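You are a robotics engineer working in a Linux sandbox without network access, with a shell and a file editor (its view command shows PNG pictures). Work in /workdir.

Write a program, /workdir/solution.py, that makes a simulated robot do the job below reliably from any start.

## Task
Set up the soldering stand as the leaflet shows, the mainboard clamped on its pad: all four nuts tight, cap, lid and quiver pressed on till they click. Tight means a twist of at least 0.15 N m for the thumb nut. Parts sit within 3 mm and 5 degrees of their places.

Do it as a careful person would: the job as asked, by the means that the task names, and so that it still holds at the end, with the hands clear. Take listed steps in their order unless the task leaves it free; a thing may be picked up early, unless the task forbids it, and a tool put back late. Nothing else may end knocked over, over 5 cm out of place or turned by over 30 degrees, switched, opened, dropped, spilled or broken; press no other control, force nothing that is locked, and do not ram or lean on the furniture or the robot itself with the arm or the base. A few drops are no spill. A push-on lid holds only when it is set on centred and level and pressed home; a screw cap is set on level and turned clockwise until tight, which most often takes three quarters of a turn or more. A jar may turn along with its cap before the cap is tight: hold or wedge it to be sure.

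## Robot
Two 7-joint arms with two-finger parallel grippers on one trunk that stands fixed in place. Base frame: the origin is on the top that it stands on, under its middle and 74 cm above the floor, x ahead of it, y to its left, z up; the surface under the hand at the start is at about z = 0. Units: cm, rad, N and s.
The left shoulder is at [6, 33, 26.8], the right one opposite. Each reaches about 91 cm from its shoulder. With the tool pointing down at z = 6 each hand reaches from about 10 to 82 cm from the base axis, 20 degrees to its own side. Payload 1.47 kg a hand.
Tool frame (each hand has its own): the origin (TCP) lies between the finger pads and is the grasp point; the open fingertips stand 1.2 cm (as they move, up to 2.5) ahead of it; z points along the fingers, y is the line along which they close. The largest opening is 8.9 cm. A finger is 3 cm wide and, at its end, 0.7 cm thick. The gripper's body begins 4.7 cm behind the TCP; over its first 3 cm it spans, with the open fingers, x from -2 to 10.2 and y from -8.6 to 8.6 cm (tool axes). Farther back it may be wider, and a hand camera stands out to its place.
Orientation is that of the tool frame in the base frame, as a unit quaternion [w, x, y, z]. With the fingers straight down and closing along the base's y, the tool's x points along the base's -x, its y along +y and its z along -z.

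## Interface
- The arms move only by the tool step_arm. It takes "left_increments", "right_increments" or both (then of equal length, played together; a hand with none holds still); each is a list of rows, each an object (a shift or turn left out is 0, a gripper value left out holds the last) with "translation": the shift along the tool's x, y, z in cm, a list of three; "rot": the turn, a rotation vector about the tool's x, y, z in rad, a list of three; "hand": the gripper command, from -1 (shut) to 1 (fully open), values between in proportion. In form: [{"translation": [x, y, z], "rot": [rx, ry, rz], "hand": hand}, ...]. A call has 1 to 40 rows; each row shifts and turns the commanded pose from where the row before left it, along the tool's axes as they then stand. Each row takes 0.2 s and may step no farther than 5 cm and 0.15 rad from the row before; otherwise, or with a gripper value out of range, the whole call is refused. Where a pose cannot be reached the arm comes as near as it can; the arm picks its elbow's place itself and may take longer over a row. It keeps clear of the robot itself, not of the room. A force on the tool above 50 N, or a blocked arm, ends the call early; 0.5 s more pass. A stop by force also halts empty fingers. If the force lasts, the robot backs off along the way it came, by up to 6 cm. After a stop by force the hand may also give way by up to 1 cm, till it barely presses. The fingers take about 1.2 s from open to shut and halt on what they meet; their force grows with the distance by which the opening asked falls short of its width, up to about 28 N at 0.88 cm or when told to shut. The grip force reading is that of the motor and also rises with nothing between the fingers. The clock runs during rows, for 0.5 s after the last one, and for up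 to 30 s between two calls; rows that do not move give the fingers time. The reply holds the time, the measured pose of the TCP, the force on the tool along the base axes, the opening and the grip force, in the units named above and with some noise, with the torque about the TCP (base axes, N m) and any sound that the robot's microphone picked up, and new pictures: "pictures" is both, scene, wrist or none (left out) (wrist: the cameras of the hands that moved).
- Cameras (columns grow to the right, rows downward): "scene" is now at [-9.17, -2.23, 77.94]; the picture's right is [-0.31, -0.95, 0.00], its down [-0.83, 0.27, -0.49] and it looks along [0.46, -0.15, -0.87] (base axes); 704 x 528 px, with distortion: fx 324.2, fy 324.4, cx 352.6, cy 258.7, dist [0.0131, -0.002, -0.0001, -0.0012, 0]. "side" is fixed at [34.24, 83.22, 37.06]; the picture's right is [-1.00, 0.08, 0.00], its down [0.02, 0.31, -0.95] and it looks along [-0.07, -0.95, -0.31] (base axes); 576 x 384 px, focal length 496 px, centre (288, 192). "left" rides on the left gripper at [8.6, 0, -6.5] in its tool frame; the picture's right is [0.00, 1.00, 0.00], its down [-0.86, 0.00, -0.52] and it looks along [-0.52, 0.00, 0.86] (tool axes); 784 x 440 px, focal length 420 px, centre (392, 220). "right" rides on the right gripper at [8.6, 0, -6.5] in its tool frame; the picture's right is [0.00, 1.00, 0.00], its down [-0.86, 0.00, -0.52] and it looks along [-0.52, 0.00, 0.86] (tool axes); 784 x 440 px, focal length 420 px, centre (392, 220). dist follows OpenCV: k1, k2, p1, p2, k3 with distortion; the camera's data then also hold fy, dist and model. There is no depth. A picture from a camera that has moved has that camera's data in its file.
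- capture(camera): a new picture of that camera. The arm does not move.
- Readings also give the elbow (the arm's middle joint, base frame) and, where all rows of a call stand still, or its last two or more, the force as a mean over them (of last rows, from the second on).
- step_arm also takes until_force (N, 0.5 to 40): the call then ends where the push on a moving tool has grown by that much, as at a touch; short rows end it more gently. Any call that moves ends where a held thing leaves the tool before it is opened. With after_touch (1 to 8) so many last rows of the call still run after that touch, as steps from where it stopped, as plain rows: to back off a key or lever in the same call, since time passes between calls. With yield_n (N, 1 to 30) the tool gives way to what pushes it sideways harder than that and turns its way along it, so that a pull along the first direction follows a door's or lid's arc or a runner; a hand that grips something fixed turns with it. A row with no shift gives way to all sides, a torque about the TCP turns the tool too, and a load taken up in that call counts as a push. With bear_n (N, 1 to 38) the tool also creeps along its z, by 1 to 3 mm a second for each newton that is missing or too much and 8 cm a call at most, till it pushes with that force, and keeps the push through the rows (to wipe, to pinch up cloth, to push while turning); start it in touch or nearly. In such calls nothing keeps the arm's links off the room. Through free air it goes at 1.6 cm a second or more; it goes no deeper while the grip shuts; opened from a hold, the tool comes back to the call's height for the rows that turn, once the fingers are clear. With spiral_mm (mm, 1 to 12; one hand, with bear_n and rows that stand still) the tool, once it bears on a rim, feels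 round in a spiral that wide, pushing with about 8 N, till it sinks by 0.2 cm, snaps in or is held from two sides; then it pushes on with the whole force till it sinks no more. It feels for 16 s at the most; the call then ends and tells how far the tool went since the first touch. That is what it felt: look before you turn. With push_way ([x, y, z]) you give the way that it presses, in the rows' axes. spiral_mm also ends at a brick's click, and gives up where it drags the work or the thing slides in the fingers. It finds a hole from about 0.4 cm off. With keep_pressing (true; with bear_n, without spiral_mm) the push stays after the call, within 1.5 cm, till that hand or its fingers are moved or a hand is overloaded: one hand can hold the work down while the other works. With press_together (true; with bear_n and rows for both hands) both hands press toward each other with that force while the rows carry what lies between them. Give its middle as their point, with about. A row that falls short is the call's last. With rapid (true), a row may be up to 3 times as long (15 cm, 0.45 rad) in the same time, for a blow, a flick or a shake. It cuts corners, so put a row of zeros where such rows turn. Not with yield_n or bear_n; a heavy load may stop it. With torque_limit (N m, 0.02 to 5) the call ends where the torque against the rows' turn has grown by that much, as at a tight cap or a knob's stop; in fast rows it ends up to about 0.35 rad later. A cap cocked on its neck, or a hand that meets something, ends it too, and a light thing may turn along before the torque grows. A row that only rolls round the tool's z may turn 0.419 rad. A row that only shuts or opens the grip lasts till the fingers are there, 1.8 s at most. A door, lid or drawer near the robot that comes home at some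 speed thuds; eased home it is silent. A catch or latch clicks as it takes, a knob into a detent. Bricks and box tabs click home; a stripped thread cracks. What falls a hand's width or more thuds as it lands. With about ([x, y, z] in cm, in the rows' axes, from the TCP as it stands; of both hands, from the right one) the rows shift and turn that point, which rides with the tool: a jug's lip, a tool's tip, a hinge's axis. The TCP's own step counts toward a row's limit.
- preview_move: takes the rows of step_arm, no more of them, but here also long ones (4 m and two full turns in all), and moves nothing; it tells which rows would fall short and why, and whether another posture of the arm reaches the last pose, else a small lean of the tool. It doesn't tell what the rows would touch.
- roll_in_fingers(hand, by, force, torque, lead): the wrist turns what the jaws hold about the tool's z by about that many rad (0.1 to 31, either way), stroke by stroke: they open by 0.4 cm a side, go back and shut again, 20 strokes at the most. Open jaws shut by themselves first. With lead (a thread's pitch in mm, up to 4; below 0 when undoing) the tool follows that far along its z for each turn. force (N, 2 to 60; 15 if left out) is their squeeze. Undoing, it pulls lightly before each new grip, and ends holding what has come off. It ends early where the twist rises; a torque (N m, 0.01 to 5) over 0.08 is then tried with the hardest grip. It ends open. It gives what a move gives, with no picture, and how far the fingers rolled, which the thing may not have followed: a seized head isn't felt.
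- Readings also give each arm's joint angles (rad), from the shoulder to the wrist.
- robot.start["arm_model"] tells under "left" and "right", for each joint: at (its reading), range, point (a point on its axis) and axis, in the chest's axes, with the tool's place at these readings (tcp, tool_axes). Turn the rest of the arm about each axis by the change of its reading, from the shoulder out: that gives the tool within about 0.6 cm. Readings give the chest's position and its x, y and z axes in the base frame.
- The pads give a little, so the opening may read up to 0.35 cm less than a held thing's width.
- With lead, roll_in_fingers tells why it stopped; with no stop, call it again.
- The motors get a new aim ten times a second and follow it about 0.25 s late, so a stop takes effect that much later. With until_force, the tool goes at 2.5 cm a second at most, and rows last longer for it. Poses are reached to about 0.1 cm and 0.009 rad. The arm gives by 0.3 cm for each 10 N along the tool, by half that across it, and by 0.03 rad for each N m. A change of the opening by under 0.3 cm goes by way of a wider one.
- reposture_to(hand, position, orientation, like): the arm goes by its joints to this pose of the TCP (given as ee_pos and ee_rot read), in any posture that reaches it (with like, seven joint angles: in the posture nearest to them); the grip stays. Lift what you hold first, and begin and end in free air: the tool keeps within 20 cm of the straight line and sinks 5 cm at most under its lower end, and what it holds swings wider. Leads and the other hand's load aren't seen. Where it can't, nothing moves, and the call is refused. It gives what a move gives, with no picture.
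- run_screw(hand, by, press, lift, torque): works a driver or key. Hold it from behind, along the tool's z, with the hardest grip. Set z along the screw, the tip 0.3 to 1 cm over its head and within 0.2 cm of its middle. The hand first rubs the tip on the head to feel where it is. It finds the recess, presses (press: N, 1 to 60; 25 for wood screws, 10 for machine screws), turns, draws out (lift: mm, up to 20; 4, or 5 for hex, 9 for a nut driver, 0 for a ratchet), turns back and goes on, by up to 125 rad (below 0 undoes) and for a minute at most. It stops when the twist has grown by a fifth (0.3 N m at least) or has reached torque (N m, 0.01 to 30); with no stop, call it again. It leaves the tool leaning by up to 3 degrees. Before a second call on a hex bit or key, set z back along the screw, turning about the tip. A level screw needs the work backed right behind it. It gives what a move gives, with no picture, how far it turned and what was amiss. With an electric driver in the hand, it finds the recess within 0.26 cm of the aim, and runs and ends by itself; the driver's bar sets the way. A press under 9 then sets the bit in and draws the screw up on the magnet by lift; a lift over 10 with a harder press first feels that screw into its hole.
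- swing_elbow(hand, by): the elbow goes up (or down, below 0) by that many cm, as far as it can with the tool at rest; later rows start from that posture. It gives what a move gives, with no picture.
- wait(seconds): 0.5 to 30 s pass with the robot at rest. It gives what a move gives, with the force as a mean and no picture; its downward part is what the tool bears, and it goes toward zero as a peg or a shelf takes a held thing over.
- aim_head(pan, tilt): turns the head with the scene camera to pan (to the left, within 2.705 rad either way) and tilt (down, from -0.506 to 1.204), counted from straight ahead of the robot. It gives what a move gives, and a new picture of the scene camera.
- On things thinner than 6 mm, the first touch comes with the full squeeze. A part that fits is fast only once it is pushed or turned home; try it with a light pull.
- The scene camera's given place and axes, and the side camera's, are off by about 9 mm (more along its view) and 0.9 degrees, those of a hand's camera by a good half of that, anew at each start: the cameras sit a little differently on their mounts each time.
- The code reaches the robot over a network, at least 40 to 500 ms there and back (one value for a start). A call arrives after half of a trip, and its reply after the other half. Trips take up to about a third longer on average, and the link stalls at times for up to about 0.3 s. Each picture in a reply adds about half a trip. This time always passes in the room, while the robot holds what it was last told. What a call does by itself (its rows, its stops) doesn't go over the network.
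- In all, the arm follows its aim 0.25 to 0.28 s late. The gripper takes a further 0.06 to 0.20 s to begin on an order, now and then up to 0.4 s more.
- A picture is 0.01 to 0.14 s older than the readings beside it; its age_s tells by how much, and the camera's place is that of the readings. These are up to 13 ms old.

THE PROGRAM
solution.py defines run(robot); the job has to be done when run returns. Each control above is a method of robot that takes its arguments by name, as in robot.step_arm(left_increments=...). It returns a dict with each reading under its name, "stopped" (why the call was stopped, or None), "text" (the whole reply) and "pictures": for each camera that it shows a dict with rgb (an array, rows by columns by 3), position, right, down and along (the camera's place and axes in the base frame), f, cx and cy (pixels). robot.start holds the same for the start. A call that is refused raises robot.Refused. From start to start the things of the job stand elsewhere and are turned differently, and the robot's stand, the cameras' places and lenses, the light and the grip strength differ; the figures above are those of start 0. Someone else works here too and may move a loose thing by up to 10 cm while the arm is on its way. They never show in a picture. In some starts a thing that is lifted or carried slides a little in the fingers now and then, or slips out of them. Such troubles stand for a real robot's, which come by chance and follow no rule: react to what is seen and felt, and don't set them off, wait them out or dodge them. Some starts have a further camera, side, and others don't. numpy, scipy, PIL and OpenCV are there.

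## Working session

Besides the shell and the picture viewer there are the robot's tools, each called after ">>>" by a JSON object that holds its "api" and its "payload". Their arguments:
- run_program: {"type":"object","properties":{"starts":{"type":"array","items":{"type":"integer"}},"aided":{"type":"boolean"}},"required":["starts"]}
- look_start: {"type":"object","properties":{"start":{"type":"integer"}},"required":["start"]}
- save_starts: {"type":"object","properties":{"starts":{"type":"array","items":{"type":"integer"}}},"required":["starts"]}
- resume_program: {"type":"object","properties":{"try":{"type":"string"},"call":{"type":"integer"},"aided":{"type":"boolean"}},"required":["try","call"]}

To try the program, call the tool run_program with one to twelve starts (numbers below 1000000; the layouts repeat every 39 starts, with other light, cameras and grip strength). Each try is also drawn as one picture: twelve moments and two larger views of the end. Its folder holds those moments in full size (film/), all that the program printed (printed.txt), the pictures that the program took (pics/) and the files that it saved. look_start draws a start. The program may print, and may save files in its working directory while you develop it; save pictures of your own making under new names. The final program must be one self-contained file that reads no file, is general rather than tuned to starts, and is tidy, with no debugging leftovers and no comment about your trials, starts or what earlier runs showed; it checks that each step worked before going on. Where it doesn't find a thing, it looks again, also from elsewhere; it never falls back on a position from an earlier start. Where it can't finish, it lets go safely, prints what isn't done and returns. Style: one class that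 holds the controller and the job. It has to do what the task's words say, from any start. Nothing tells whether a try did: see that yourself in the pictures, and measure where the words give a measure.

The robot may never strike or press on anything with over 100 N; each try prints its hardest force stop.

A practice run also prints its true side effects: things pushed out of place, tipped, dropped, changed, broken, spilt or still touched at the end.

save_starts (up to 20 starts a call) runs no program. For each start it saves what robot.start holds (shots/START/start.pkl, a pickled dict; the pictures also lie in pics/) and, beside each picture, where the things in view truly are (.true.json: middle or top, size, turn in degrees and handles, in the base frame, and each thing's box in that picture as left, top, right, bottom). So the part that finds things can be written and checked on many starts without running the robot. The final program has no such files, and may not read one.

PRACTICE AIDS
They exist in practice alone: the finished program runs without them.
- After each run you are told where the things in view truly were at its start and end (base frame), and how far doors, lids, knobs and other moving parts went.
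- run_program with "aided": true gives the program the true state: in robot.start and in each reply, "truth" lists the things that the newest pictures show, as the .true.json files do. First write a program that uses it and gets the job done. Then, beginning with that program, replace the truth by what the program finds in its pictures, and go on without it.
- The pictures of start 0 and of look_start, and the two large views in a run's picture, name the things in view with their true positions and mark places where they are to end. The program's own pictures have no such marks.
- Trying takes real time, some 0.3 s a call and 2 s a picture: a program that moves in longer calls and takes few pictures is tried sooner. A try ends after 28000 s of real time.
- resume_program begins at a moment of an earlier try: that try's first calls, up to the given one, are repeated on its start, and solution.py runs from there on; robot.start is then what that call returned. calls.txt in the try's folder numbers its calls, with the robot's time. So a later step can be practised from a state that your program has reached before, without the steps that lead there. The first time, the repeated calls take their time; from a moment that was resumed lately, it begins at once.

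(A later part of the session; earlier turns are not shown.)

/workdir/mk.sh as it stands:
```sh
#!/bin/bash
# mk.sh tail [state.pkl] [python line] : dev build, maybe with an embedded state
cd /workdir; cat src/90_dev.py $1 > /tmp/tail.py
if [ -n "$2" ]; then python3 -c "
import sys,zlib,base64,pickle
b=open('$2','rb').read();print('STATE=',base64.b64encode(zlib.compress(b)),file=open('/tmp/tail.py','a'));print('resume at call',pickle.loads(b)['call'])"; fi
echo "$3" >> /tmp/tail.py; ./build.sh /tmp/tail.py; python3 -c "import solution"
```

```bash
cd /workdir/tools; (timeout 280 python3 t_plan.py 20 8 > /tmp/a.txt 2>&1 &) ; time timeout 280 python3 t_plan.py 7 30 2>&1 | cut -c1-130 | tail -30; sleep 5; cut -c1-130 /tmp/a.txt
```

```text
7 [ 29. -22.] 0 8s 
   spacer@[60.  0.] t0 r c2.1 sl[0, 0] 2s
   bar@[44.  0.] t0 r c2.0 sl[0, 0] 0s
   nut@[55. -3.] t0 l c3.0 sl[0, 0] 0s
   tin@[ 31. -69.] t0 r c2.2 sl[10, 10] 2s
   cap@[ 49. -51.] t0 r c2.4 sl[10, 10] 0s
   lid@[ 15. -44.] t0 r c2.8 sl[20, 20] 1s
   iron@[ 32. -62.] t90 r c2.3 sl[30, 35] 0s
30 [27. -7.] -90 27s 
   spacer@[7. 9.] t0 r c1.8 sl[0, 0] 1s
   spacer@[10. -1.] t0 l c2.6 sl[15, 15] 3s
   bar@[40. 20.] t0 l c2.1 sl[0, 0] 0s
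   nut@[11.  3.] t0 r c1.8 sl[0, 0] 0s
   nut@[ 7. 20.] t0 l c2.1 sl[20, 20] DETOUR off[0.3 0.  3.1] to[54. 25.] tilt0 4s
   tin@[41.  6.] t87 l c3.0 sl[17, 70] DETOUR off[-1.9  0.   2.2] to[55. 25.] tilt0 11s
   reel@[ 18. -39.] t0 r c1.9 sl[20, 20] 0s
   cap@[ 17. -32.] t0 r c2.6 sl[30, 30] DETOUR off[1.5 0.  2.7] to[ 44. -55.] tilt0 4s
   iron@[ 29. -42.] t90 r c7.8 sl[33, 50] 0s
20 [ 28. -37.] -90 18s 
   pad@[19.  3.] t0 r c2.5 sl[10, 10] 0s
   spacer@[ 15. -33.] t0 r c6.2 sl[20, 20] 2s
   spacer@[ 16. -39.] t0 r c3.4 sl[15, 15] 3s
   spacer@[ 24. -13.] t83 l c5.2 sl[15, 70] DETOUR off[-1.5  0.   2.6] to[42.  3.] tilt10 9s
   nut@[ 39. -25.] t17 l c4.4 sl[17, 0] 1s
   nut@[40.  7.] t18 r c3.0 sl[18, 0] 0s
   nut@[51. -7.] t0 r c3.2 sl[0, 0] 0s
   nut@[32. -6.] t20 r c1.9 sl[20, 0] 0s
   iron@[ 17. -76.] t90 r c2.3 sl[30, 35] 0s
8 [ 36. -26.] -87 7s 
   bar@[49.  1.] t0 r c1.6 sl[0, 0] 0s
   nut@[ 20. -24.] t18 r c2.0 sl[18, 0] 0s
   nut@[ 20. -34.] t28 r c1.7 sl[18, 10] DETOUR off[1.  0.  2.9] to[ 14. -64.] tilt0 4s
   cap@[ 31. -44.] t0 r c1.9 sl[10, 10] 1s
   iron@[ 33. -62.] t90 r c2.2 sl[30, 35] 0s
real	0m35.921s
user	0m31.910s
sys	0m3.497s
```

```bash
cd /workdir; rm -rf /tmp/src_ctx12; cp -r src /tmp/src_ctx12; ./mk.sh ex8.py "" "TCAP=2700"; tail -3 solution.py
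```

```text
    except TimeoutError: s.note('RESULT TIME CAP at',getattr(s,'tag',''))
    finally: print(' '*3000)
TCAP=2700
```

>>> {"api": "run_program", "payload": {"starts": [179,180,182,185,186,187,189,190,191,192,193,194]}}

```text
start 179: the program ran to its end; ended at 2227 s after 687 calls; force stops 0; side effects: none; picture: runs/024_start179/film.png
truly, at the start (base frame, cm): soldering stand base middle [25.4, -1.5, 2.4], turned 178.0 degrees; small heat pad middle [24.7, 38.7, 0.8], turned -66.0 degrees; customer mainboard middle [27.6, 20.7, 1.5], turned -90.0 degrees; black spacer middle [39.3, 10.5, 0.5], turned -142.0 degrees; black spacer middle [48.9, 41.5, 0.5], turned 55.0 degrees; black spacer middle [45.9, 11.2, 0.5], turned 68.0 degrees; black spacer middle [25.5, 27.5, 1.0], turned -23.0 degrees; clamp bar middle [44.2, 25.5, 1.6], turned 0.0 degrees; clamp bar middle [48.8, 25.5, 1.6], turned 0.0 degrees; large solder reel middle [30.9, -24.8, 1.9], turned 13.0 degrees; sealed rosin tin middle [21.8, -20.7, 1.1], turned -24.0 degrees; brass wool pot middle [46.4, -22.1, 1.9], turned 123.0 degrees; tip wiper middle [45.2, -12.5, 0.7], turned 102.0 degrees; cordless iron middle [36.7, -37.3, 2.1], turned -90.0 degrees; thumb nut middle [19.0, 30.5, 0.7], turned -106.0 degrees; thumb nut middle [19.5, 14.2, 0.7], turned 125.0 degrees
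truly, at the end (base frame, cm): soldering stand base middle [25.3, -1.5, 2.4], turned 178.0 degrees; small heat pad middle [26.8, -1.5, 1.5], turned -2.0 degrees; customer mainboard middle [26.8, -1.5, 2.0], turned 179.0 degrees; black spacer middle [24.2, 2.5, 1.5], turned -170.0 degrees; black spacer middle [29.4, -5.6, 1.5], turned -16.0 degrees; black spacer middle [29.8, 2.3, 1.5], turned 71.0 degrees; black spacer middle [23.9, -5.4, 1.5], turned -85.0 degrees; clamp bar middle [29.7, -1.7, 2.3], turned -2.0 degrees; clamp bar middle [24.0, -1.5, 2.3], turned 178.0 degrees; large solder reel middle [36.2, -5.1, 2.4], turned 42.0 degrees; sealed rosin tin middle [36.5, 1.9, 1.9], turned -83.0 degrees; brass wool pot middle [18.4, -4.7, 2.4], turned -163.0 degrees; tip wiper middle [18.5, 2.8, 1.7], turned -1.0 degrees; cordless iron middle [36.7, -37.3, 2.0], turned -90.0 degrees; thumb nut middle [24.1, 2.6, 3.2], turned 160.0 degrees; thumb nut middle [23.9, -5.4, 3.2], turned 33.0 degrees

start 180: the program ran to its end; ended at 2017 s after 615 calls; force stops 0; side effects: none; picture: runs/024_start180/film.png
truly, at the start (base frame, cm): soldering stand base middle [23.5, -0.3, 2.4], turned 1.0 degrees; small heat pad middle [22.5, 43.5, 0.9], turned -39.0 degrees; customer mainboard middle [27.6, 30.7, 1.5], turned -90.0 degrees; black spacer middle [56.1, 42.4, 0.5], turned 1.0 degrees; black spacer middle [39.3, 18.7, 0.5], turned -171.0 degrees; black spacer middle [24.9, 16.5, 0.5], turned 6.0 degrees; black spacer middle [53.6, 50.1, 0.5], turned -16.0 degrees; clamp bar middle [44.2, 35.5, 1.6], turned 0.0 degrees; clamp bar middle [48.8, 35.5, 1.6], turned 0.0 degrees; large solder reel middle [61.8, -17.4, 1.4], turned 2.0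 degrees; sealed rosin tin middle [51.1, -25.4, 1.4], turned -4.0 degrees; brass wool pot middle [32.5, 18.2, 1.4], turned 27.0 degrees; tip wiper middle [26.2, -19.5, 1.2], turned 5.0 degrees; cordless iron middle [36.7, -27.3, 2.1], turned -90.0 degrees; thumb nut middle [7.1, 23.7, 0.7], turned 111.0 degrees; thumb nut middle [11.4, 18.1, 0.7], turned 176.0 degrees
truly, at the end (base frame, cm): soldering stand base middle [23.5, -0.3, 2.4], turned 1.0 degrees; small heat pad middle [22.1, -0.3, 1.5], turned -178.0 degrees; customer mainboard middle [22.1, -0.4, 2.0], turned 2.0 degrees; black spacer middle [24.8, 3.7, 1.5], turned -125.0 degrees; black spacer middle [24.9, -4.2, 1.5], turned 150.0 degrees; black spacer middle [19.1, 3.6, 1.5], turned -25.0 degrees; black spacer middle [19.4, -4.4, 1.5], turned -108.0 degrees; clamp bar middle [19.3, -0.4, 2.3], turned -178.0 degrees; clamp bar middle [24.8, -0.2, 2.3], turned -179.0 degrees; large solder reel middle [12.4, 2.6, 2.4], turned 103.0 degrees; sealed rosin tin middle [12.7, -4.3, 1.9], turned -13.0 degrees; brass wool pot middle [30.3, 3.4, 2.4], turned 13.0 degrees; tip wiper middle [30.6, -4.1, 1.7], turned 1.0 degrees; cordless iron middle [35.7, -0.5, 10.7], turned -6.0 degrees; thumb nut middle [24.9, -4.2, 3.2], turned -116.0 degrees; thumb nut middle [24.7, 3.8, 3.2], turned -106.0 degrees

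start 182: the program ran to its end; ended at 2155 s after 595 calls; force stops 0; side effects: none; picture: runs/024_start182/film.png
truly, at the start (base frame, cm): soldering stand base middle [33.3, -12.0, 2.4], turned -90.0 degrees; small heat pad middle [30.4, 24.5, 1.0], turned 163.0 degrees; customer mainboard middle [27.6, 10.7, 1.5], turned -90.0 degrees; black spacer middle [15.0, 1.6, 0.5], turned 12.0 degrees; black spacer middle [55.6, 26.4, 0.5], turned -104.0 degrees; black spacer middle [23.0, -8.3, 0.5], turned -54.0 degrees; black spacer middle [54.7, 11.7, 0.5], turned 36.0 degrees; clamp bar middle [44.2, 15.5, 1.6], turned 0.0 degrees; clamp bar middle [48.8, 15.5, 1.6], turned 0.0 degrees; large solder reel middle [24.9, -31.3, 1.9], turned 171.0 degrees; sealed rosin tin middle [50.2, -48.4, 1.4], turned 2.0 degrees; brass wool pot middle [35.6, -39.0, 1.9], turned 95.0 degrees; tip wiper middle [15.2, -23.7, 0.7], turned -62.0 degrees; cordless iron middle [35.7, -47.6, 2.1], turned -91.0 degrees; thumb nut middle [54.5, 16.1, 0.7], turned 71.0 degrees; thumb nut middle [48.9, 1.2, 0.7], turned 81.0 degrees
truly, at the end (base frame, cm): soldering stand base middle [33.3, -12.0, 2.4], turned -90.0 degrees; small heat pad middle [33.3, -10.6, 1.5], turned 90.0 degrees; customer mainboard middle [33.2, -10.5, 2.0], turned -90.0 degrees; black spacer middle [29.3, -13.4, 1.5], turned -42.0 degrees; black spacer middle [37.3, -13.3, 1.5], turned -127.0 degrees; black spacer middle [29.3, -7.8, 1.5], turned -45.0 degrees; black spacer middle [37.3, -7.7, 1.5], turned -110.0 degrees; clamp bar middle [33.4, -13.3, 2.3], turned 90.0 degrees; clamp bar middle [33.3, -7.8, 2.3], turned 90.0 degrees; large solder reel middle [36.4, -0.9,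 2.4], turned -149.0 degrees; sealed rosin tin middle [29.4, -1.0, 1.9], turned 81.0 degrees; brass wool pot middle [36.7, -18.8, 2.4], turned 138.0 degrees; tip wiper middle [29.2, -19.0, 1.7], turned 90.0 degrees; cordless iron middle [32.8, -24.2, 10.7], turned -97.0 degrees; thumb nut middle [37.3, -7.7, 3.2], turned -143.0 degrees; thumb nut middle [29.3, -13.3, 3.2], turned 156.0 degrees

start 185: the program ran to its end; ended at 2010 s after 599 calls; force stops 0; side effects: none; picture: runs/024_start185/film.png
truly, at the start (base frame, cm): soldering stand base middle [28.0, 6.1, 2.4], turned -89.0 degrees; small heat pad middle [23.7, 40.3, 1.0], turned -36.0 degrees; customer mainboard middle [27.6, 30.7, 1.5], turned -90.0 degrees; black spacer middle [48.2, 53.8, 0.5], turned 107.0 degrees; black spacer middle [40.1, 14.5, 0.5], turned -11.0 degrees; black spacer middle [33.9, 40.1, 1.0], turned 82.0 degrees; black spacer middle [15.6, 3.0, 0.5], turned -168.0 degrees; clamp bar middle [44.2, 35.5, 1.6], turned 0.0 degrees; clamp bar middle [48.8, 35.5, 1.6], turned 0.0 degrees; large solder reel middle [44.2, 7.8, 1.4], turned -81.0 degrees; sealed rosin tin middle [47.8, -10.5, 1.4], turned 170.0 degrees; brass wool pot middle [41.0, -9.3, 1.8], turned -57.0 degrees; tip wiper middle [17.1, -24.6, 0.7], turned 30.0 degrees; cordless iron middle [36.7, -27.3, 2.1], turned -90.0 degrees; thumb nut middle [14.4, 25.2, 0.7], turned -66.0 degrees; thumb nut middle [65.6, 38.6, 0.7], turned -75.0 degrees
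truly, at the end (base frame, cm): soldering stand base middle [28.0, 6.1, 2.4], turned -89.0 degrees; small heat pad middle [28.1, 7.5, 1.5], turned -89.0 degrees; customer mainboard middle [28.0, 7.6, 2.0], turned -89.0 degrees; black spacer middle [32.0, 10.4, 1.5], turned 31.0 degrees; black spacer middle [24.0, 10.3, 1.5], turned -26.0 degrees; black spacer middle [32.0, 4.9, 1.5], turned 25.0 degrees; black spacer middle [24.1, 4.7, 1.5], turned 157.0 degrees; clamp bar middle [28.0, 4.8, 2.3], turned -88.0 degrees; clamp bar middle [27.9, 10.4, 2.3], turned -89.0 degrees; large solder reel middle [31.2, 17.2, 2.4], turned -77.0 degrees; sealed rosin tin middle [24.1, 17.0, 1.9], turned -67.0 degrees; brass wool pot middle [31.5, -0.7, 2.4], turned -100.0 degrees; tip wiper middle [24.1, -1.0, 1.7], turned -89.0 degrees; cordless iron middle [27.6, -6.1, 10.7], turned -95.0 degrees; thumb nut middle [24.0, 4.7, 3.2], turned -108.0 degrees; thumb nut middle [32.0, 10.4, 3.2], turned 80.0 degrees

start 186: the program ran to its end; ended at 1832 s after 599 calls; force stops 0; side effects: none; picture: runs/024_start186/film.png
truly, at the start (base frame, cm): soldering stand base middle [28.3, -7.0, 2.4], turned -90.0 degrees; small heat pad middle [41.6, 3.9, 0.5], turned 95.0 degrees; customer mainboard middle [22.6, 15.7, 1.5], turned -90.0 degrees; black spacer middle [9.8, -0.5, 0.5], turned -122.0 degrees; black spacer middle [6.9, 9.8, 0.5], turned 77.0 degrees; black spacer middle [14.6, -10.7, 0.5], turned 76.0 degrees; black spacer middle [17.3, -6.4, 0.5], turned -38.0 degrees; clamp bar middle [39.2, 20.5, 1.6], turned 0.0 degrees; clamp bar middle [43.8, 20.5, 1.6], turned 0.0 degrees; large solder reel middle [18.9, -39.3, 1.9], turned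 -98.0 degrees; sealed rosin tin middle [11.4, -16.2, 0.9], turned 44.0 degrees; brass wool pot middle [41.3, -6.7, 1.4], turned 5.0 degrees; tip wiper middle [34.6, -53.2, 0.7], turned 112.0 degrees; cordless iron middle [31.7, -42.3, 2.1], turned -90.0 degrees; thumb nut middle [29.5, 24.4, 1.2], turned -22.0 degrees; thumb nut middle [6.8, 21.2, 0.7], turned 43.0 degrees
truly, at the end (base frame, cm): soldering stand base middle [28.3, -7.0, 2.4], turned -90.0 degrees; small heat pad middle [28.3, -5.4, 1.5], turned 90.0 degrees; customer mainboard middle [28.2, -5.4, 2.0], turned -88.0 degrees; black spacer middle [24.2, -8.3, 1.5], turned 142.0 degrees; black spacer middle [32.3, -8.3, 1.5], turned 5.0 degrees; black spacer middle [32.3, -2.7, 1.5], turned 98.0 degrees; black spacer middle [24.3, -2.7, 1.5], turned -42.0 degrees; clamp bar middle [28.3, -8.3, 2.3], turned 90.0 degrees; clamp bar middle [28.3, -2.6, 2.3], turned 90.0 degrees; large solder reel middle [31.5, 3.9, 2.4], turned -13.0 degrees; sealed rosin tin middle [24.5, 4.1, 1.9], turned 31.0 degrees; brass wool pot middle [31.6, -13.7, 2.4], turned -15.0 degrees; tip wiper middle [24.3, -13.9, 1.7], turned -90.0 degrees; cordless iron middle [27.7, -19.2, 10.7], turned -83.0 degrees; thumb nut middle [32.3, -2.7, 3.2], turned -92.0 degrees; thumb nut middle [24.3, -8.3, 3.2], turned 33.0 degrees

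start 187: the program ran to its end; ended at 1941 s after 566 calls; force stops 0; side effects: none; picture: runs/024_start187/film.png
truly, at the start (base frame, cm): soldering stand base middle [33.3, 8.0, 2.4], turned -90.0 degrees; small heat pad middle [19.9, 46.0, 0.8], turned -65.0 degrees; customer mainboard middle [26.2, 29.5, 1.5], turned -90.0 degrees; black spacer middle [35.9, 31.1, 1.0], turned 165.0 degrees; black spacer middle [20.6, 12.2, 0.5], turned -50.0 degrees; black spacer middle [16.5, 9.3, 0.5], turned 11.0 degrees; black spacer middle [58.7, 41.3, 0.5], turned -173.0 degrees; clamp bar middle [42.8, 34.3, 1.6], turned 0.0 degrees; clamp bar middle [47.4, 34.3, 1.6], turned 0.0 degrees; large solder reel middle [27.9, -12.9, 1.9], turned 69.0 degrees; sealed rosin tin middle [49.1, 1.6, 0.9], turned -128.0 degrees; brass wool pot middle [44.1, -12.9, 1.9], turned -64.0 degrees; tip wiper middle [34.5, -35.4, 0.7], turned 1.0 degrees; cordless iron middle [36.7, -27.3, 2.0], turned -90.0 degrees; thumb nut middle [54.0, 36.2, 0.7], turned 142.0 degrees; thumb nut middle [45.0, 47.2, 0.7], turned -76.0 degrees
truly, at the end (base frame, cm): soldering stand base middle [33.3, 8.0, 2.4], turned -90.0 degrees; small heat pad middle [33.3, 9.5, 1.5], turned 90.0 degrees; customer mainboard middle [33.3, 9.4, 2.0], turned -90.0 degrees; black spacer middle [29.3, 6.6, 1.5], turned 120.0 degrees; black spacer middle [37.3, 6.7, 1.5], turned -55.0 degrees; black spacer middle [37.4, 12.3, 1.5], turned 31.0 degrees; black spacer middle [29.3, 12.3, 1.5], turned 125.0 degrees; clamp bar middle [33.3, 12.3, 2.3], turned -91.0 degrees; clamp bar middle [33.2, 6.8, 2.3], turned -90.0 degrees; large solder reel middle [36.6, 19.0, 2.4], turned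 102.0 degrees; sealed rosin tin middle [29.5, 19.1, 1.9], turned -1.0 degrees; brass wool pot middle [36.7, 1.1, 2.4], turned -49.0 degrees; tip wiper middle [29.3, 1.0, 1.7], turned 90.0 degrees; cordless iron middle [32.7, -4.2, 10.7], turned -98.0 degrees; thumb nut middle [29.3, 12.3, 3.2], turned 139.0 degrees; thumb nut middle [37.3, 6.7, 3.2], turned 159.0 degrees

start 189: the program ran to its end; ended at 1504 s after 453 calls; force stops 0; side effects: none; picture: runs/024_start189/film.png
truly, at the start (base frame, cm): soldering stand base middle [33.1, -11.4, 2.4], turned -89.0 degrees; small heat pad middle [30.2, 33.4, 0.5], turned 138.0 degrees; customer mainboard middle [27.6, 10.7, 1.5], turned -90.0 degrees; black spacer middle [11.5, 12.0, 0.5], turned 11.0 degrees; black spacer middle [50.2, 0.8, 0.5], turned -60.0 degrees; black spacer middle [55.8, 15.4, 0.5], turned 101.0 degrees; black spacer middle [22.0, -0.7, 0.5], turned 156.0 degrees; clamp bar middle [44.2, 15.5, 1.6], turned 0.0 degrees; clamp bar middle [48.8, 15.5, 1.6], turned 0.0 degrees; large solder reel middle [51.0, -50.7, 1.8], turned 39.0 degrees; sealed rosin tin middle [45.8, -6.5, 0.9], turned -126.0 degrees; brass wool pot middle [34.6, -54.7, 1.4], turned 171.0 degrees; tip wiper middle [46.3, -28.2, 1.0], turned 49.0 degrees; cordless iron middle [36.7, -47.3, 2.1], turned -90.0 degrees; thumb nut middle [18.3, 4.4, 0.7], turned 72.0 degrees; thumb nut middle [55.4, 20.0, 0.7], turned -177.0 degrees
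truly, at the end (base frame, cm): soldering stand base middle [33.1, -11.5, 2.4], turned -89.0 degrees; small heat pad middle [33.0, -9.9, 1.5], turned 91.0 degrees; customer mainboard middle [33.0, -9.9, 2.0], turned -89.0 degrees; black spacer middle [37.1, -12.7, 1.5], turned -12.0 degrees; black spacer middle [29.1, -12.9, 1.5], turned 152.0 degrees; black spacer middle [29.0, -7.3, 1.5], turned -27.0 degrees; black spacer middle [37.1, -7.1, 1.5], turned 145.0 degrees; clamp bar middle [32.9, -7.2, 2.3], turned 91.0 degrees; clamp bar middle [33.2, -12.8, 2.3], turned 91.0 degrees; large solder reel middle [51.0, -50.7, 1.8], turned 39.0 degrees; sealed rosin tin middle [45.8, -6.5, 0.9], turned -126.0 degrees; brass wool pot middle [34.6, -54.7, 1.4], turned 171.0 degrees; tip wiper middle [46.3, -28.2, 1.0], turned 49.0 degrees; cordless iron middle [36.7, -47.3, 2.1], turned -90.0 degrees; thumb nut middle [29.1, -12.8, 3.2], turned 22.0 degrees; thumb nut middle [29.0, -7.3, 3.2], turned 115.0 degrees

start 190: the program ran to its end; ended at 714 s after 287 calls; force stops 0; side effects: none; picture: runs/024_start190/film.png
truly, at the start (base frame, cm): soldering stand base middle [32.9, -3.4, 2.4], turned -91.0 degrees; small heat pad middle [39.9, 41.4, 0.5], turned 82.0 degrees; customer mainboard middle [27.6, 20.7, 1.5], turned -90.0 degrees; black spacer middle [40.4, 18.8, 1.0], turned 124.0 degrees; black spacer middle [43.2, 8.6, 0.5], turned -76.0 degrees; black spacer middle [32.6, 17.6, 1.0], turned 127.0 degrees; black spacer middle [12.3, 24.3, 0.5], turned -31.0 degrees; clamp bar middle [44.2, 25.5, 1.6], turned 0.0 degrees; clamp bar middle [48.8, 25.5, 1.6], turned 0.0 degrees; large solder reel middle [39.2, -49.7,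 1.4], turned -33.0 degrees; sealed rosin tin middle [16.3, -13.3, 0.9], turned 168.0 degrees; brass wool pot middle [39.2, -27.4, 1.9], turned -156.0 degrees; tip wiper middle [61.9, -31.1, 0.7], turned -92.0 degrees; cordless iron middle [36.7, -37.3, 2.1], turned -90.0 degrees; thumb nut middle [30.7, 31.3, 1.2], turned -29.0 degrees; thumb nut middle [9.9, 18.9, 0.7], turned 20.0 degrees
truly, at the end (base frame, cm): soldering stand base middle [32.9, -3.4, 2.4], turned -91.0 degrees; small heat pad middle [32.9, -1.8, 1.5], turned -91.0 degrees; customer mainboard middle [32.9, -1.9, 2.0], turned -90.0 degrees; black spacer middle [28.9, -4.6, 1.5], turned 94.0 degrees; black spacer middle [29.0, 1.0, 1.5], turned -104.0 degrees; black spacer middle [37.0, 0.8, 1.5], turned 112.0 degrees; black spacer middle [20.9, 80.0, 0.5], turned 83.0 degrees; clamp bar middle [44.2, 25.5, 1.6], turned 0.0 degrees; clamp bar middle [48.8, 25.5, 1.6], turned 0.0 degrees; large solder reel middle [39.2, -49.7, 1.4], turned -33.0 degrees; sealed rosin tin middle [16.3, -13.3, 0.9], turned 168.0 degrees; brass wool pot middle [39.2, -27.4, 1.9], turned -156.0 degrees; tip wiper middle [61.9, -31.1, 0.7], turned -92.0 degrees; cordless iron middle [36.7, -37.3, 2.1], turned -90.0 degrees; thumb nut middle [30.7, 31.3, 1.2], turned -29.0 degrees; thumb nut middle [9.9, 18.9, 0.7], turned 20.0 degrees

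start 191: the program ran to its end; ended at 1605 s after 503 calls; force stops 0; side effects: none; picture: runs/024_start191/film.png
truly, at the start (base frame, cm): soldering stand base middle [33.3, -12.0, 2.4], turned -90.0 degrees; small heat pad middle [14.6, -8.3, 0.5], turned 41.0 degrees; customer mainboard middle [27.6, 10.7, 1.5], turned -90.0 degrees; black spacer middle [40.4, 12.7, 1.0], turned -122.0 degrees; black spacer middle [43.8, -4.0, 0.5], turned 51.0 degrees; black spacer middle [33.3, 22.2, 1.0], turned -69.0 degrees; black spacer middle [39.4, 31.5, 0.5], turned 94.0 degrees; clamp bar middle [44.2, 15.5, 1.6], turned 0.0 degrees; clamp bar middle [48.8, 15.5, 1.6], turned 0.0 degrees; large solder reel middle [24.1, -32.4, 1.9], turned -157.0 degrees; sealed rosin tin middle [46.6, -11.1, 0.9], turned 34.0 degrees; brass wool pot middle [35.4, -55.8, 1.4], turned 139.0 degrees; tip wiper middle [46.1, -19.8, 0.7], turned 54.0 degrees; cordless iron middle [30.5, -45.7, 2.1], turned -89.0 degrees; thumb nut middle [12.0, 23.7, 0.7], turned 30.0 degrees; thumb nut middle [24.9, 32.7, 0.7], turned 80.0 degrees
truly, at the end (base frame, cm): soldering stand base middle [33.2, -12.0, 2.4], turned -90.0 degrees; small heat pad middle [33.2, -10.5, 1.5], turned 90.0 degrees; customer mainboard middle [33.1, -10.6, 2.0], turned -90.0 degrees; black spacer middle [29.2, -13.3, 1.5], turned 139.0 degrees; black spacer middle [29.2, -7.8, 1.5], turned 64.0 degrees; black spacer middle [37.2, -7.7, 1.5], turned -124.0 degrees; black spacer middle [37.2, -13.2, 1.5], turned 63.0 degrees; clamp bar middle [33.1, -7.7, 2.3], turned 90.0 degrees; clamp bar middle [33.2, -13.3, 2.3], turned 90.0 degrees; large solder reel middle [24.1, -32.4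, 1.9], turned -157.0 degrees; sealed rosin tin middle [46.6, -11.1, 0.9], turned 34.0 degrees; brass wool pot middle [35.4, -55.8, 1.4], turned 139.0 degrees; tip wiper middle [46.1, -19.8, 0.7], turned 54.0 degrees; cordless iron middle [30.5, -45.7, 2.1], turned -89.0 degrees; thumb nut middle [21.1, 74.9, 0.7], turned 146.0 degrees; thumb nut middle [29.2, -7.7, 3.2], turned 174.0 degrees

start 192: the program ran to its end; ended at 1946 s after 585 calls; force stops 0; side effects: none; picture: runs/024_start192/film.png
truly, at the start (base frame, cm): soldering stand base middle [33.3, 8.0, 2.4], turned -90.0 degrees; small heat pad middle [27.5, 39.7, 1.0], turned -90.0 degrees; customer mainboard middle [27.6, 30.7, 1.5], turned -90.0 degrees; black spacer middle [38.4, 27.2, 1.0], turned 49.0 degrees; black spacer middle [44.3, 14.7, 0.5], turned -59.0 degrees; black spacer middle [21.1, 29.2, 0.5], turned 50.0 degrees; black spacer middle [43.5, 7.8, 0.5], turned 57.0 degrees; clamp bar middle [44.2, 35.5, 1.6], turned 0.0 degrees; clamp bar middle [48.8, 35.5, 1.6], turned 0.0 degrees; large solder reel middle [19.2, 6.5, 1.4], turned -150.0 degrees; sealed rosin tin middle [65.4, -20.7, 0.9], turned -55.0 degrees; brass wool pot middle [48.0, -1.9, 1.4], turned 102.0 degrees; tip wiper middle [35.8, -36.7, 0.7], turned 89.0 degrees; cordless iron middle [36.7, -27.3, 2.1], turned -90.0 degrees; thumb nut middle [18.1, 20.1, 0.7], turned 15.0 degrees; thumb nut middle [55.4, 42.7, 0.7], turned -6.0 degrees
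truly, at the end (base frame, cm): soldering stand base middle [33.2, 8.0, 2.4], turned -90.0 degrees; small heat pad middle [33.2, 9.5, 1.5], turned 90.0 degrees; customer mainboard middle [33.2, 9.6, 2.0], turned -89.0 degrees; black spacer middle [37.2, 6.8, 1.5], turned 28.0 degrees; black spacer middle [37.2, 12.3, 1.5], turned -51.0 degrees; black spacer middle [29.2, 12.4, 1.5], turned 38.0 degrees; black spacer middle [29.2, 6.7, 1.5], turned 47.0 degrees; clamp bar middle [33.1, 12.3, 2.3], turned -89.0 degrees; clamp bar middle [33.3, 6.8, 2.3], turned -90.0 degrees; large solder reel middle [36.4, 19.1, 2.4], turned -116.0 degrees; sealed rosin tin middle [29.3, 19.1, 1.9], turned 129.0 degrees; brass wool pot middle [36.7, 1.3, 2.4], turned -10.0 degrees; tip wiper middle [29.3, 1.0, 1.7], turned -90.0 degrees; cordless iron middle [32.8, -4.1, 10.7], turned -93.0 degrees; thumb nut middle [29.2, 6.7, 3.2], turned -38.0 degrees; thumb nut middle [29.2, 12.3, 3.2], turned -94.0 degrees

start 193: the program ran to its end; ended at 1674 s after 503 calls; force stops 0; side effects: none; picture: runs/024_start193/film.png
truly, at the start (base frame, cm): soldering stand base middle [34.2, 8.0, 2.4], turned -89.0 degrees; small heat pad middle [32.9, 42.1, 1.0], turned -66.0 degrees; customer mainboard middle [27.6, 30.7, 1.5], turned -90.0 degrees; black spacer middle [33.3, 54.3, 0.5], turned -123.0 degrees; black spacer middle [45.3, 5.0, 0.5], turned 45.0 degrees; black spacer middle [56.1, 39.8, 0.5], turned 10.0 degrees; black spacer middle [46.1, 0.8, 0.5], turned -180.0 degrees; clamp bar middle [44.2, 35.5, 1.6], turned 0.0 degrees; clamp bar middle [48.8, 35.5, 1.6], turned 0.0 degrees; large solder reel middle [47.0, -16.8, 1.8], turned 175.0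 degrees; sealed rosin tin middle [18.8, -17.6, 1.1], turned 64.0 degrees; brass wool pot middle [43.3, -36.8, 1.9], turned 169.0 degrees; tip wiper middle [23.9, -35.8, 1.0], turned 95.0 degrees; cordless iron middle [30.9, -32.2, 2.1], turned -102.0 degrees; thumb nut middle [16.3, 11.3, 0.7], turned -63.0 degrees; thumb nut middle [26.1, 52.2, 0.7], turned -169.0 degrees
truly, at the end (base frame, cm): soldering stand base middle [34.1, 7.9, 2.4], turned -89.0 degrees; small heat pad middle [34.1, 9.4, 1.5], turned -89.0 degrees; customer mainboard middle [34.1, 9.3, 2.0], turned -89.0 degrees; black spacer middle [30.2, 6.5, 1.5], turned 162.0 degrees; black spacer middle [38.1, 12.3, 1.5], turned 25.0 degrees; black spacer middle [38.2, 6.7, 1.5], turned 165.0 degrees; clamp bar middle [34.0, 12.2, 2.3], turned -89.0 degrees; clamp bar middle [34.2, 6.7, 2.3], turned -89.0 degrees; large solder reel middle [47.0, -16.8, 1.8], turned 175.0 degrees; sealed rosin tin middle [18.8, -17.6, 1.1], turned 64.0 degrees; brass wool pot middle [43.3, -36.8, 1.9], turned 169.0 degrees; tip wiper middle [23.9, -35.8, 1.0], turned 95.0 degrees; cordless iron middle [30.9, -32.2, 2.1], turned -102.0 degrees; thumb nut middle [30.2, 6.6, 3.2], turned -100.0 degrees; thumb nut middle [38.0, 12.3, 3.2], turned -59.0 degrees; thumb nut middle [18.2, 76.1, 0.7], turned -98.0 degrees

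start 194: the program ran to its end; ended at 2080 s after 568 calls; force stops 0; side effects: none; picture: runs/024_start194/film.png
truly, at the start (base frame, cm): soldering stand base middle [33.3, -17.0, 2.4], turned -90.0 degrees; small heat pad middle [16.1, -16.9, 0.5], turned -22.0 degrees; customer mainboard middle [27.6, 5.7, 1.5], turned -90.0 degrees; black spacer middle [27.3, 26.8, 0.5], turned -37.0 degrees; black spacer middle [40.0, 2.7, 1.0], turned -103.0 degrees; black spacer middle [47.8, -7.8, 0.5], turned 67.0 degrees; black spacer middle [8.8, -4.1, 0.5], turned 35.0 degrees; clamp bar middle [44.2, 10.5, 1.6], turned 0.0 degrees; clamp bar middle [48.8, 10.5, 1.6], turned 0.0 degrees; large solder reel middle [48.2, -31.1, 1.4], turned -65.0 degrees; sealed rosin tin middle [47.4, -19.2, 0.9], turned 124.0 degrees; brass wool pot middle [17.6, -26.5, 1.4], turned 98.0 degrees; tip wiper middle [24.2, -53.4, 1.2], turned -80.0 degrees; cordless iron middle [36.7, -52.3, 2.1], turned -90.0 degrees; thumb nut middle [23.9, 18.2, 1.2], turned -173.0 degrees; thumb nut middle [54.5, 20.8, 0.7], turned -76.0 degrees
truly, at the end (base frame, cm): soldering stand base middle [33.3, -17.0, 2.4], turned -90.0 degrees; small heat pad middle [33.2, -15.5, 1.5], turned 90.0 degrees; customer mainboard middle [33.2, -15.6, 2.0], turned -89.0 degrees; black spacer middle [29.2, -12.7, 1.5], turned -78.0 degrees; black spacer middle [37.3, -18.3, 1.5], turned -127.0 degrees; black spacer middle [29.3, -18.3, 1.5], turned -39.0 degrees; black spacer middle [37.2, -12.7, 1.5], turned 28.0 degrees; clamp bar middle [33.3, -12.7, 2.3], turned 90.0 degrees; clamp bar middle [33.3, -18.3, 2.3], turned 89.0 degrees; large solder reel middle [36.6,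 -6.0, 2.4], turned -157.0 degrees; sealed rosin tin middle [29.5, -6.0, 1.9], turned 124.0 degrees; brass wool pot middle [36.7, -23.7, 2.4], turned 70.0 degrees; tip wiper middle [29.2, -24.0, 1.7], turned 89.0 degrees; cordless iron middle [32.7, -29.1, 10.7], turned -96.0 degrees; thumb nut middle [37.3, -18.3, 3.2], turned 113.0 degrees; thumb nut middle [37.3, -12.7, 3.2], turned -156.0 degrees
```

```bash
cd /workdir; for n in 179 180 182 185 186 187 189 190 191 192 193 194; do echo "$n: $(grep -h "FAILED\|RESULT\|FELL\|Not done\|is set up" runs/024_start$n/printed.txt | cut -c1-90 | tr '\n' '|')"; done
```

```text
179: 493.3 #220 FELL bar [48.7 25.5  0.6] from 5.9|1105.1 #342 FELL nut [24.   2.2  3.4] from 5.8|1924.7 #560 FELL quiver [ 45.9 -52.    0.1] from 4.4|2137.1 #645 FELL quiver [ 60.  -48.1   0.1] from 4.4|2223.9 #685 FAILED 18 quiver |Not done: quiver, iron|2227.2 #687 RESULT undone ['quiver', 'iron']|
180: The stand is set up.|2016.7 #615 RESULT undone []|
182: The stand is set up.|2154.8 #595 RESULT undone []|
185: The stand is set up.|2010.3 #599 RESULT undone []|
186: The stand is set up.|1832.3 #598 RESULT undone []|
187: The stand is set up.|1941.2 #566 RESULT undone []|
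189: 1499.7 #451 FAILED 11 nut |Not done: nut, tin, reel, cap, wiper, pot, lid, quiver, iron|1504.3 #453 RESULT undone ['nut', 'tin', 'reel', 'cap', 'wiper', 'pot', 'lid', 'quiver', '|
190: 708.6 #284 FAILED 5 spacer |Not done: spacer, bar, bar, nut, nut, nut, nut, tin, reel, cap, wiper, pot, lid, quiver, i|713.4 #287 RESULT undone ['spacer', 'bar', 'bar', 'nut', 'nut', 'nut', 'nut', 'tin', 'reel|
191: 1602.3 #502 FAILED 11 nut |Not done: nut, tin, reel, cap, wiper, pot, lid, quiver, iron|1605.2 #503 RESULT undone ['nut', 'tin', 'reel', 'cap', 'wiper', 'pot', 'lid', 'quiver', '|
192: The stand is set up.|1945.9 #585 RESULT undone []|
193: 1669.9 #501 FAILED 11 nut |Not done: nut, tin, reel, cap, wiper, pot, lid, quiver, iron|1673.5 #503 RESULT undone ['nut', 'tin', 'reel', 'cap', 'wiper', 'pot', 'lid', 'quiver', '|
194: The stand is set up.|2079.5 #568 RESULT undone []|
```

```bash
cd /workdir; sed -n '/===== 5 /,$p' runs/024_start190/printed.txt | cut -c1-190 | head -70
```

```text
432.6 #185 ===== 5 spacer
465.1 #203     spacer [ 40.3 -10.    1.2] 99 0.6
465.1 #203     spacer [19.4  7.9  1.4] 90 0.47
465.1 #203     spacer [ 40.8 -14.7   1.2] 97 0.33
465.1 #203     spacer [41.1 -3.1  1.1] 96 0.33
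465.1 #203     spacer [41.  -7.4  1.3] 98 0.33
465.1 #203     spacer [ 18.1 -13.3   0.9] 88 0.33
465.1 #203     spacer [ 20.4 -38.9   0.9] 83 0.3
465.1 #203     spacer [41.3  3.4  1. ] 99 0.29
465.1 #203     spacer [ 12.7 -34.9   0. ] 7 0.28
465.1 #203     spacer [ 19.6 -36.4   1. ] 92 0.22
465.1 #203     spacer [ 10.2 -37.    0.6] 13 0.21
465.1 #203     spacer [11.3 18.9  0.9] 80 0.17
483.4 #208 locate spacer [40.2  -9.76  1.44] 113 0.4
483.4 #208     spacer [ 19.1 -13.3   1. ] 101 0.24
483.4 #208     spacer [45.6  1.8  0.8] 94 0.17
489.4 #209 POSTURE None q[0.92, -0.01, 0.35, 2.33, 0.0, 0.82, -1.87] LIKE[1.27, -0.01, -0.0, 2.32, 0.0, 0.83, -1.87] pos[18.7, 8.1, 14.0] other[0.04, -0.5, -0.02, 1.65, -0.01, 2.0, -2.43]
495.7 #211 POSTURE None q[0.84, -0.01, 0.38, 2.32, 0.0, 0.83, 1.86] LIKE[1.22, -0.01, -0.0, 2.32, 0.0, 0.83, 1.86] pos[20.8, 7.4, 14.0] other[0.04, -0.5, -0.02, 1.65, -0.01, 2.0, -2.43]
496.7 #212 locate spacer [20.    8.45  1.72] 83 0.38
496.7 #212     spacer [16.4  6.   1. ] 2 0.54
496.7 #212     spacer [11.  18.9 -0. ] 16 0.25
496.7 #212     spacer [16.3  6.6  0.4] 96 0.24
496.7 #212     spacer [18.5  6.5  0.6] 97 0.23
496.7 #212     spacer [11.4 27.9  1. ] 93 0.23
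496.7 #212     spacer [32.3 16.8  0.8] 102 0.13
510.1 #216 locate spacer [16.89  5.65  0.95] 2 0.58
510.1 #216 plan spacer right direct 0.97 [0.   0.   2.97] lean 0 slants [2, 0] to [37.  -4.7  1.1] 0 
517.4 #219 follow spacer [-0.11  0.01  0.  ] 0.0 0.11
531.0 #225 locate spacer [16.93  5.65  0.94] 1 0.59
531.0 #225 plan spacer right direct 0.94 [0.   0.   2.97] lean 0 slants [1, 0] to [37.  -4.7  1.1] 0 
538.3 #228 follow spacer [-0.03 -0.01 -0.  ] -0.0 0.11
551.8 #234 locate spacer [16.92  5.66  0.91] 2 0.59
551.8 #234 plan spacer right direct 0.99 [0.   0.   2.97] lean 0 slants [2, 0] to [37.  -4.7  1.1] 0 
558.4 #237 follow spacer [ 0.07  0.24 -0.  ] -0.0 0.12
572.4 #243 locate spacer [16.97  5.64  0.81] 3 0.58
572.4 #243 plan spacer right direct 1.42 [0.9  0.   2.97] lean 0 slants [3, 0] to [37.  -4.7  1.1] 0 
581.0 #246 follow spacer [-0.03  0.1   0.  ] -0.0 0.13
593.9 #252 locate spacer [16.87  5.68  0.93] 3 0.59
593.9 #252 plan spacer right direct 1.08 [0.   0.   2.97] lean 0 slants [3, 0] to [37.  -4.7  1.1] 0 
600.4 #255 follow spacer [ 0.14  0.39 -0.  ] 0.0 0.22
614.7 #261 locate spacer [16.61  5.03  1.6 ] 89 0.57
614.7 #261 plan spacer right detour 4.41 [-1.29  0.    2.59] lean 80 slants [9, 70] to [ 55.9 -45.    0.2] 10 
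641.0 #264 follow spacer [0.18 0.3  0.  ] 0.206 0.14
653.7 #269 POSTURE None q[1.17, -0.12, 0.1, 2.44, 0.02, 0.81, 1.84] LIKE[1.27, -0.12, -0.0, 2.44, 0.0, 0.82, 1.86] pos[17.6, 4.9, 14.0] other[0.04, -0.5, -0.02, 1.65, -0.01, 2.0, -2.43]
654.7 #270 locate spacer [16.78  6.05  1.72] 91 0.57
654.7 #270 plan spacer right direct 7.44 [0.21 0.   3.16] lean 20 slants [71, 20] to [37.  -4.7  1.1] 0 
663.7 #274 follow spacer [ 0.05 -0.19 -0.  ] -0.413 0.31
681.2 #281 locate spacer [16.71  6.04  1.62] 90 0.56
681.2 #281 plan spacer right detour 4.54 [-1.3   0.    2.17] lean 90 slants [0, 70] to [ 55.8 -45.    0.3] 20 
708.6 #284 follow spacer [-0.23 -0.    0.  ] -0.222 0.12
708.6 #284 FAILED 5 spacer 
Not done: spacer, bar, bar, nut, nut, nut, nut, tin, reel, cap, wiper, pot, lid, quiver, iron
713.4 #287 RESULT undone ['spacer', 'bar', 'bar', 'nut', 'nut', 'nut', 'nut', 'tin', 'reel', 'cap', 'wiper', 'pot', 'lid', 'quiver', 'iron']
                                                                                                                                                                                              
```

```bash
cd /workdir; for n in 190 191 193 189; do echo "== $n"; grep -h "plan .* detour" runs/024_start$n/printed.txt | cut -c1-150; done; grep -n "detour" -A14 runs/024_start190/printed.txt | head -40 | cut -c1-170; sed -n '/def free_spots/,/def plan(/p' src/*.py | head -60
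```

```text
== 190
244.0 #104 plan spacer left detour 2.68 [1.4  0.   2.69] lean 30 slants [30, 30] to [21.  80.   0.1] 0 
614.7 #261 plan spacer right detour 4.41 [-1.29  0.    2.59] lean 80 slants [9, 70] to [ 55.9 -45.    0.2] 10 
681.2 #281 plan spacer right detour 4.54 [-1.3   0.    2.17] lean 90 slants [0, 70] to [ 55.8 -45.    0.3] 20 
== 191
535.5 #261 plan nut left detour 2.38 [1.52 0.   2.7 ] lean 30 slants [30, 30] to [21.  75.   0.1] 0 
== 193
578.3 #266 plan nut left detour 1.85 [0.29 0.   3.06] lean 20 slants [20, 20] to [18.  76.   0.1] 0 
1488.7 #435 plan nut right detour 0.75 [0.15 0.   2.8 ] lean 10 slants [8, 10] to [ 53.  -34.    0.1] 0 
1511.9 #444 plan nut right detour 2.21 [-1.25  0.    2.61] lean 40 slants [20, 40] to [ 53.  -34.    0.1] 0 
1537.7 #453 plan nut right detour 2.69 [-1.25  0.    2.61] lean 40 slants [21, 40] to [ 53.  -34.    0.1] 0 
1562.7 #462 plan nut right detour 3.35 [-1.35  0.    2.81] lean 50 slants [17, 50] to [ 53.  -34.    0.1] 0 
1585.4 #471 plan nut right detour 3.12 [-1.35  0.    2.66] lean 50 slants [17, 50] to [ 53.  -34.    0.1] 0 
1609.7 #480 plan nut right detour 2.83 [-1.75  0.    2.36] lean 50 slants [17, 50] to [ 53.  -34.    0.1] 0 
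1635.5 #489 plan nut right detour 3.11 [-1.44  0.    2.39] lean 60 slants [13, 60] to [ 53.  -34.    0.1] 0 
1659.7 #498 plan nut right detour 3.11 [-1.44  0.    2.39] lean 60 slants [13, 60] to [ 53.  -34.    0.1] 0 
== 189
862.9 #312 plan nut left detour 2.36 [0.29 0.   3.06] lean 20 slants [20, 20] to [19. 74.  0.] 0 
125:244.0 #104 plan spacer left detour 2.68 [1.4  0.   2.69] lean 30 slants [30, 30] to [21.  80.   0.1] 0 
126-264.3 #109 follow spacer [0.01 0.06 0.  ] 0.0 0.85
127-271.4 #112 hold spacer [1.12 0.   2.26] change [-0.06  0.    0.  ] [-0.001  0.001  0.   ] 0.72
128-279.3 #115 POSTURE None q[-0.01, 0.06, -0.12, 2.09, -0.03, 1.52, -0.08] LIKE[-0.15, 0.05, 0.02, 2.1, -0.03, 1.52, -0.07] pos[39.6, 38.2, 18.4] other[-0.02, -0.5, 0.01
129-291.0 #120 locate spacer [21.05 80.01  0.62] 0 0.0
130-307.9 #127 POSTURE None q[0.4, 0.03, 0.2, 2.28, -0.0, 0.83, -1.86] LIKE[0.6, 0.03, -0.0, 2.28, 0.0, 0.83, -1.86] pos[42.5, 7.9, 14.0] other[-0.02, -0.5, 0.01, 1.65, 0
131-308.9 #128 locate spacer [43.37  8.65  0.07] 0 0.87
132-308.9 #128 plan spacer left direct 0.0 [0.   0.   2.77] lean 0 slants [0, 0] to [29.  1.  1.] 0 
133-315.5 #131 POSTURE None q[0.41, 0.04, 0.17, 2.27, -0.01, 0.83, 0.0] LIKE[0.58, 0.04, -0.0, 2.27, 0.0, 0.84, 0.0] pos[43.4, 8.7, 14.0] other[-0.02, -0.5, 0.01, 1.65, 0
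134-316.9 #132 follow spacer [-0.03 -0.02  0.  ] -0.0 0.84
135-324.0 #135 hold spacer [-0.04 -0.01  2.25] change [ 0.01 -0.01 -0.  ] [-0.    -0.002  0.   ] 0.64
136-329.9 #138 POSTURE None q[0.58, -0.01, 0.37, 2.51, -0.0, 0.63, -0.13] LIKE[0.95, -0.0, 0.0, 2.51, -0.0, 0.63, -0.13] pos[29.0, 1.0, 8.6] other[-0.02, -0.5, 0.01, 1.65
137-330.9 #139 hold spacer [-0.03 -0.    2.25] change [ 0.  0. -0.] [ 0.    -0.002  0.   ] 0.76
138-330.9 #139 follow base [0.07 0.07 0.02] -0.002 0.64
139-337.4 #141    short [ 0.02 -0.    0.69] [-0.2, 0.5, 0.0] nd): the force on the tool changed by as muc 
--
202:614.7 #261 plan spacer right detour 4.41 [-1.29  0.    2.59] lean 80 slants [9, 70] to [ 55.9 -45.    0.2] 10 
203-641.0 #264 follow spacer [0.18 0.3  0.  ] 0.206 0.14
204-653.7 #269 POSTURE None q[1.17, -0.12, 0.1, 2.44, 0.02, 0.81, 1.84] LIKE[1.27, -0.12, -0.0, 2.44, 0.0, 0.82, 1.86] pos[17.6, 4.9, 14.0] other[0.04, -0.5, -0.02, 1.65,
205-654.7 #270 locate spacer [16.78  6.05  1.72] 91 0.57
206-654.7 #270 plan spacer right direct 7.44 [0.21 0.   3.16] lean 20 slants [71, 20] to [37.  -4.7  1.1] 0 
207-663.7 #274 follow spacer [ 0.05 -0.19 -0.  ] -0.413 0.31
208-681.2 #281 locate spacer [16.71  6.04  1.62] 90 0.56
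209:681.2 #281 plan spacer right detour 4.54 [-1.3   0.    2.17] lean 90 slants [0, 70] to [ 55.8 -45.    0.3] 20 
210-708.6 #284 follow spacer [-0.23 -0.    0.  ] -0.222 0.12
211-708.6 #284 FAILED 5 spacer 
212-Not done: spacer, bar, bar, nut, nut, nut, nut, tin, reel, cap, wiper, pot, lid, quiver, iron
213-713.4 #287 RESULT undone ['spacer', 'bar', 'bar', 'nut', 'nut', 'nut', 'nut', 'tin', 'reel', 'cap', 'wiper', 'pot', 'lid', 'quiver', 'iron']
214-                                                                                                                                                                      
    def free_spots(self, thing, arms):
        """Bare places on the mat that some arms reach with ease, best first."""
        room = np.minimum(ndimage.distance_transform_edt(self.mat) * 0.5,
                          distance_to(self.obstacles(None if thing.shifted else thing), FLOOR))[::2, ::2].ravel()
        spots = FLOOR[::2, ::2].reshape(-1, 3)
        spans = np.array([np.linalg.norm(spots[:, :2] - self.chains[arm].points[0, :2], axis=1) for arm in arms])
        costs = np.maximum(0, np.abs(spans - 44) - 8).sum(0) + 5 * np.maximum(0, spans - 62).sum(0)
        costs += 4 * np.maximum(0, thing.kind.size + 5.5 - room) + 0.05 * np.linalg.norm(spots - self.middle(thing), axis=1)
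        apart = np.minimum(self.room_gap(spots), self.column_gap(spots))
        costs += 2 * np.maximum(0, 16 - apart) + np.maximum(0, 26 - apart)
        costs[(room < thing.kind.size + 1.2) | (spots[:, 0] < 12)] = np.inf
        kept = []
        for k in np.argsort(costs)[:1500]:
            if np.isfinite(costs[k]) and all(np.linalg.norm(spots[k] - spot) > 7 for spot in kept):
                kept.append(spots[k] + self.level * UP)
        return kept[:3]

    def plan_detour(self, thing, seat):
        """A way to stand a thing on the bare mat or, failing that, to lay it there on its side or as it lies."""
        kind, servers = thing.kind, self.servers(thing, seat)
        spots = {arm: self.free_spots(thing, [arm] if arm in servers else ARMS) for arm in self.calibrated}

        def tipped(tilts):
            return lambda hold: [(frame(turn=np.radians(tilt) * hold[:3, 1]), cost) for tilt, cost in tilts]

        def goals(attitudes, arm, hold):
            rests, costs = zip(*attitudes(hold))
            rests = [shifted(rest, -np.r_[carry(rest, kind.middle)[:2], carry(rest, kind.hull)[:, 2].min()]) for rest in rests]
            return [(np.concatenate([frame(spot) @ spins(12) @ rest for rest in rests]), np.repeat(costs, 12))
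                    for spot in spots[arm]]

        upright = tipped([(tilt, abs(tilt) / 12) for tilt in (0, 10, -10, 20, -20) + (30, -30) * (kind is SPACER)])
        sideways = tipped([(90, 0.0), (-90, 0.0)])
        choices = [sideways] if kind is IRON or tilt_of(thing.pose) > 2.3 else [upright]
        for attitudes in choices + [lambda hold: [(thing.pose @ same, 0.0) for same in kind.same[::4]]]:
            plan = self.plan(thing, None, lambda arm, hold: goals(attitudes, arm, hold), self.hands_for(thing), True)
            if plan:
                return plan
        return None

    # ------------------------------------------------------- taking and putting

    def follow(self, thing, view):
        """Refit a resting thing's place and turn on one picture; tells whether it shows there."""
        kind = thing.kind
        weights = np.array([0, 0, 1e3 if kind is BASE else 1e5, 1e7, 1e7, 0])
        nudges = (0.45 if kind is BASE else 0.3) * np.array([(1, 0, 0, 0), (-1, 0, 0, 0), (0, 1, 0, 0), (0, -1, 0, 0)])
        pose, met = self.refit(kind, view, self.others(thing), (thing.pose, np.eye(4), weights), nudges)
        self.note("follow", kind.name, (pose - thing.pose)[:3, 3].round(2), round(yaw_of(pose @ inverse(thing.pose)), 3), round(met, 2))
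        still = np.abs(pose - thing.pose)[:3, 3].max() < 0.12 and abs(yaw_of(pose @ inverse(thing.pose))) < 0.01
        if met < (0.42 if kind is not BASE else 0.3 if still else 0.45):
            return False
        self.relocate(thing, pose)
        return True

    def follow_hold(self, thing, plan, view, fresh=False):
        """Refit how a part sits between the fingers.

        Freshly gripped it is still at the height where it lay; later on it may have slid, mostly along the fingers.
        """
```

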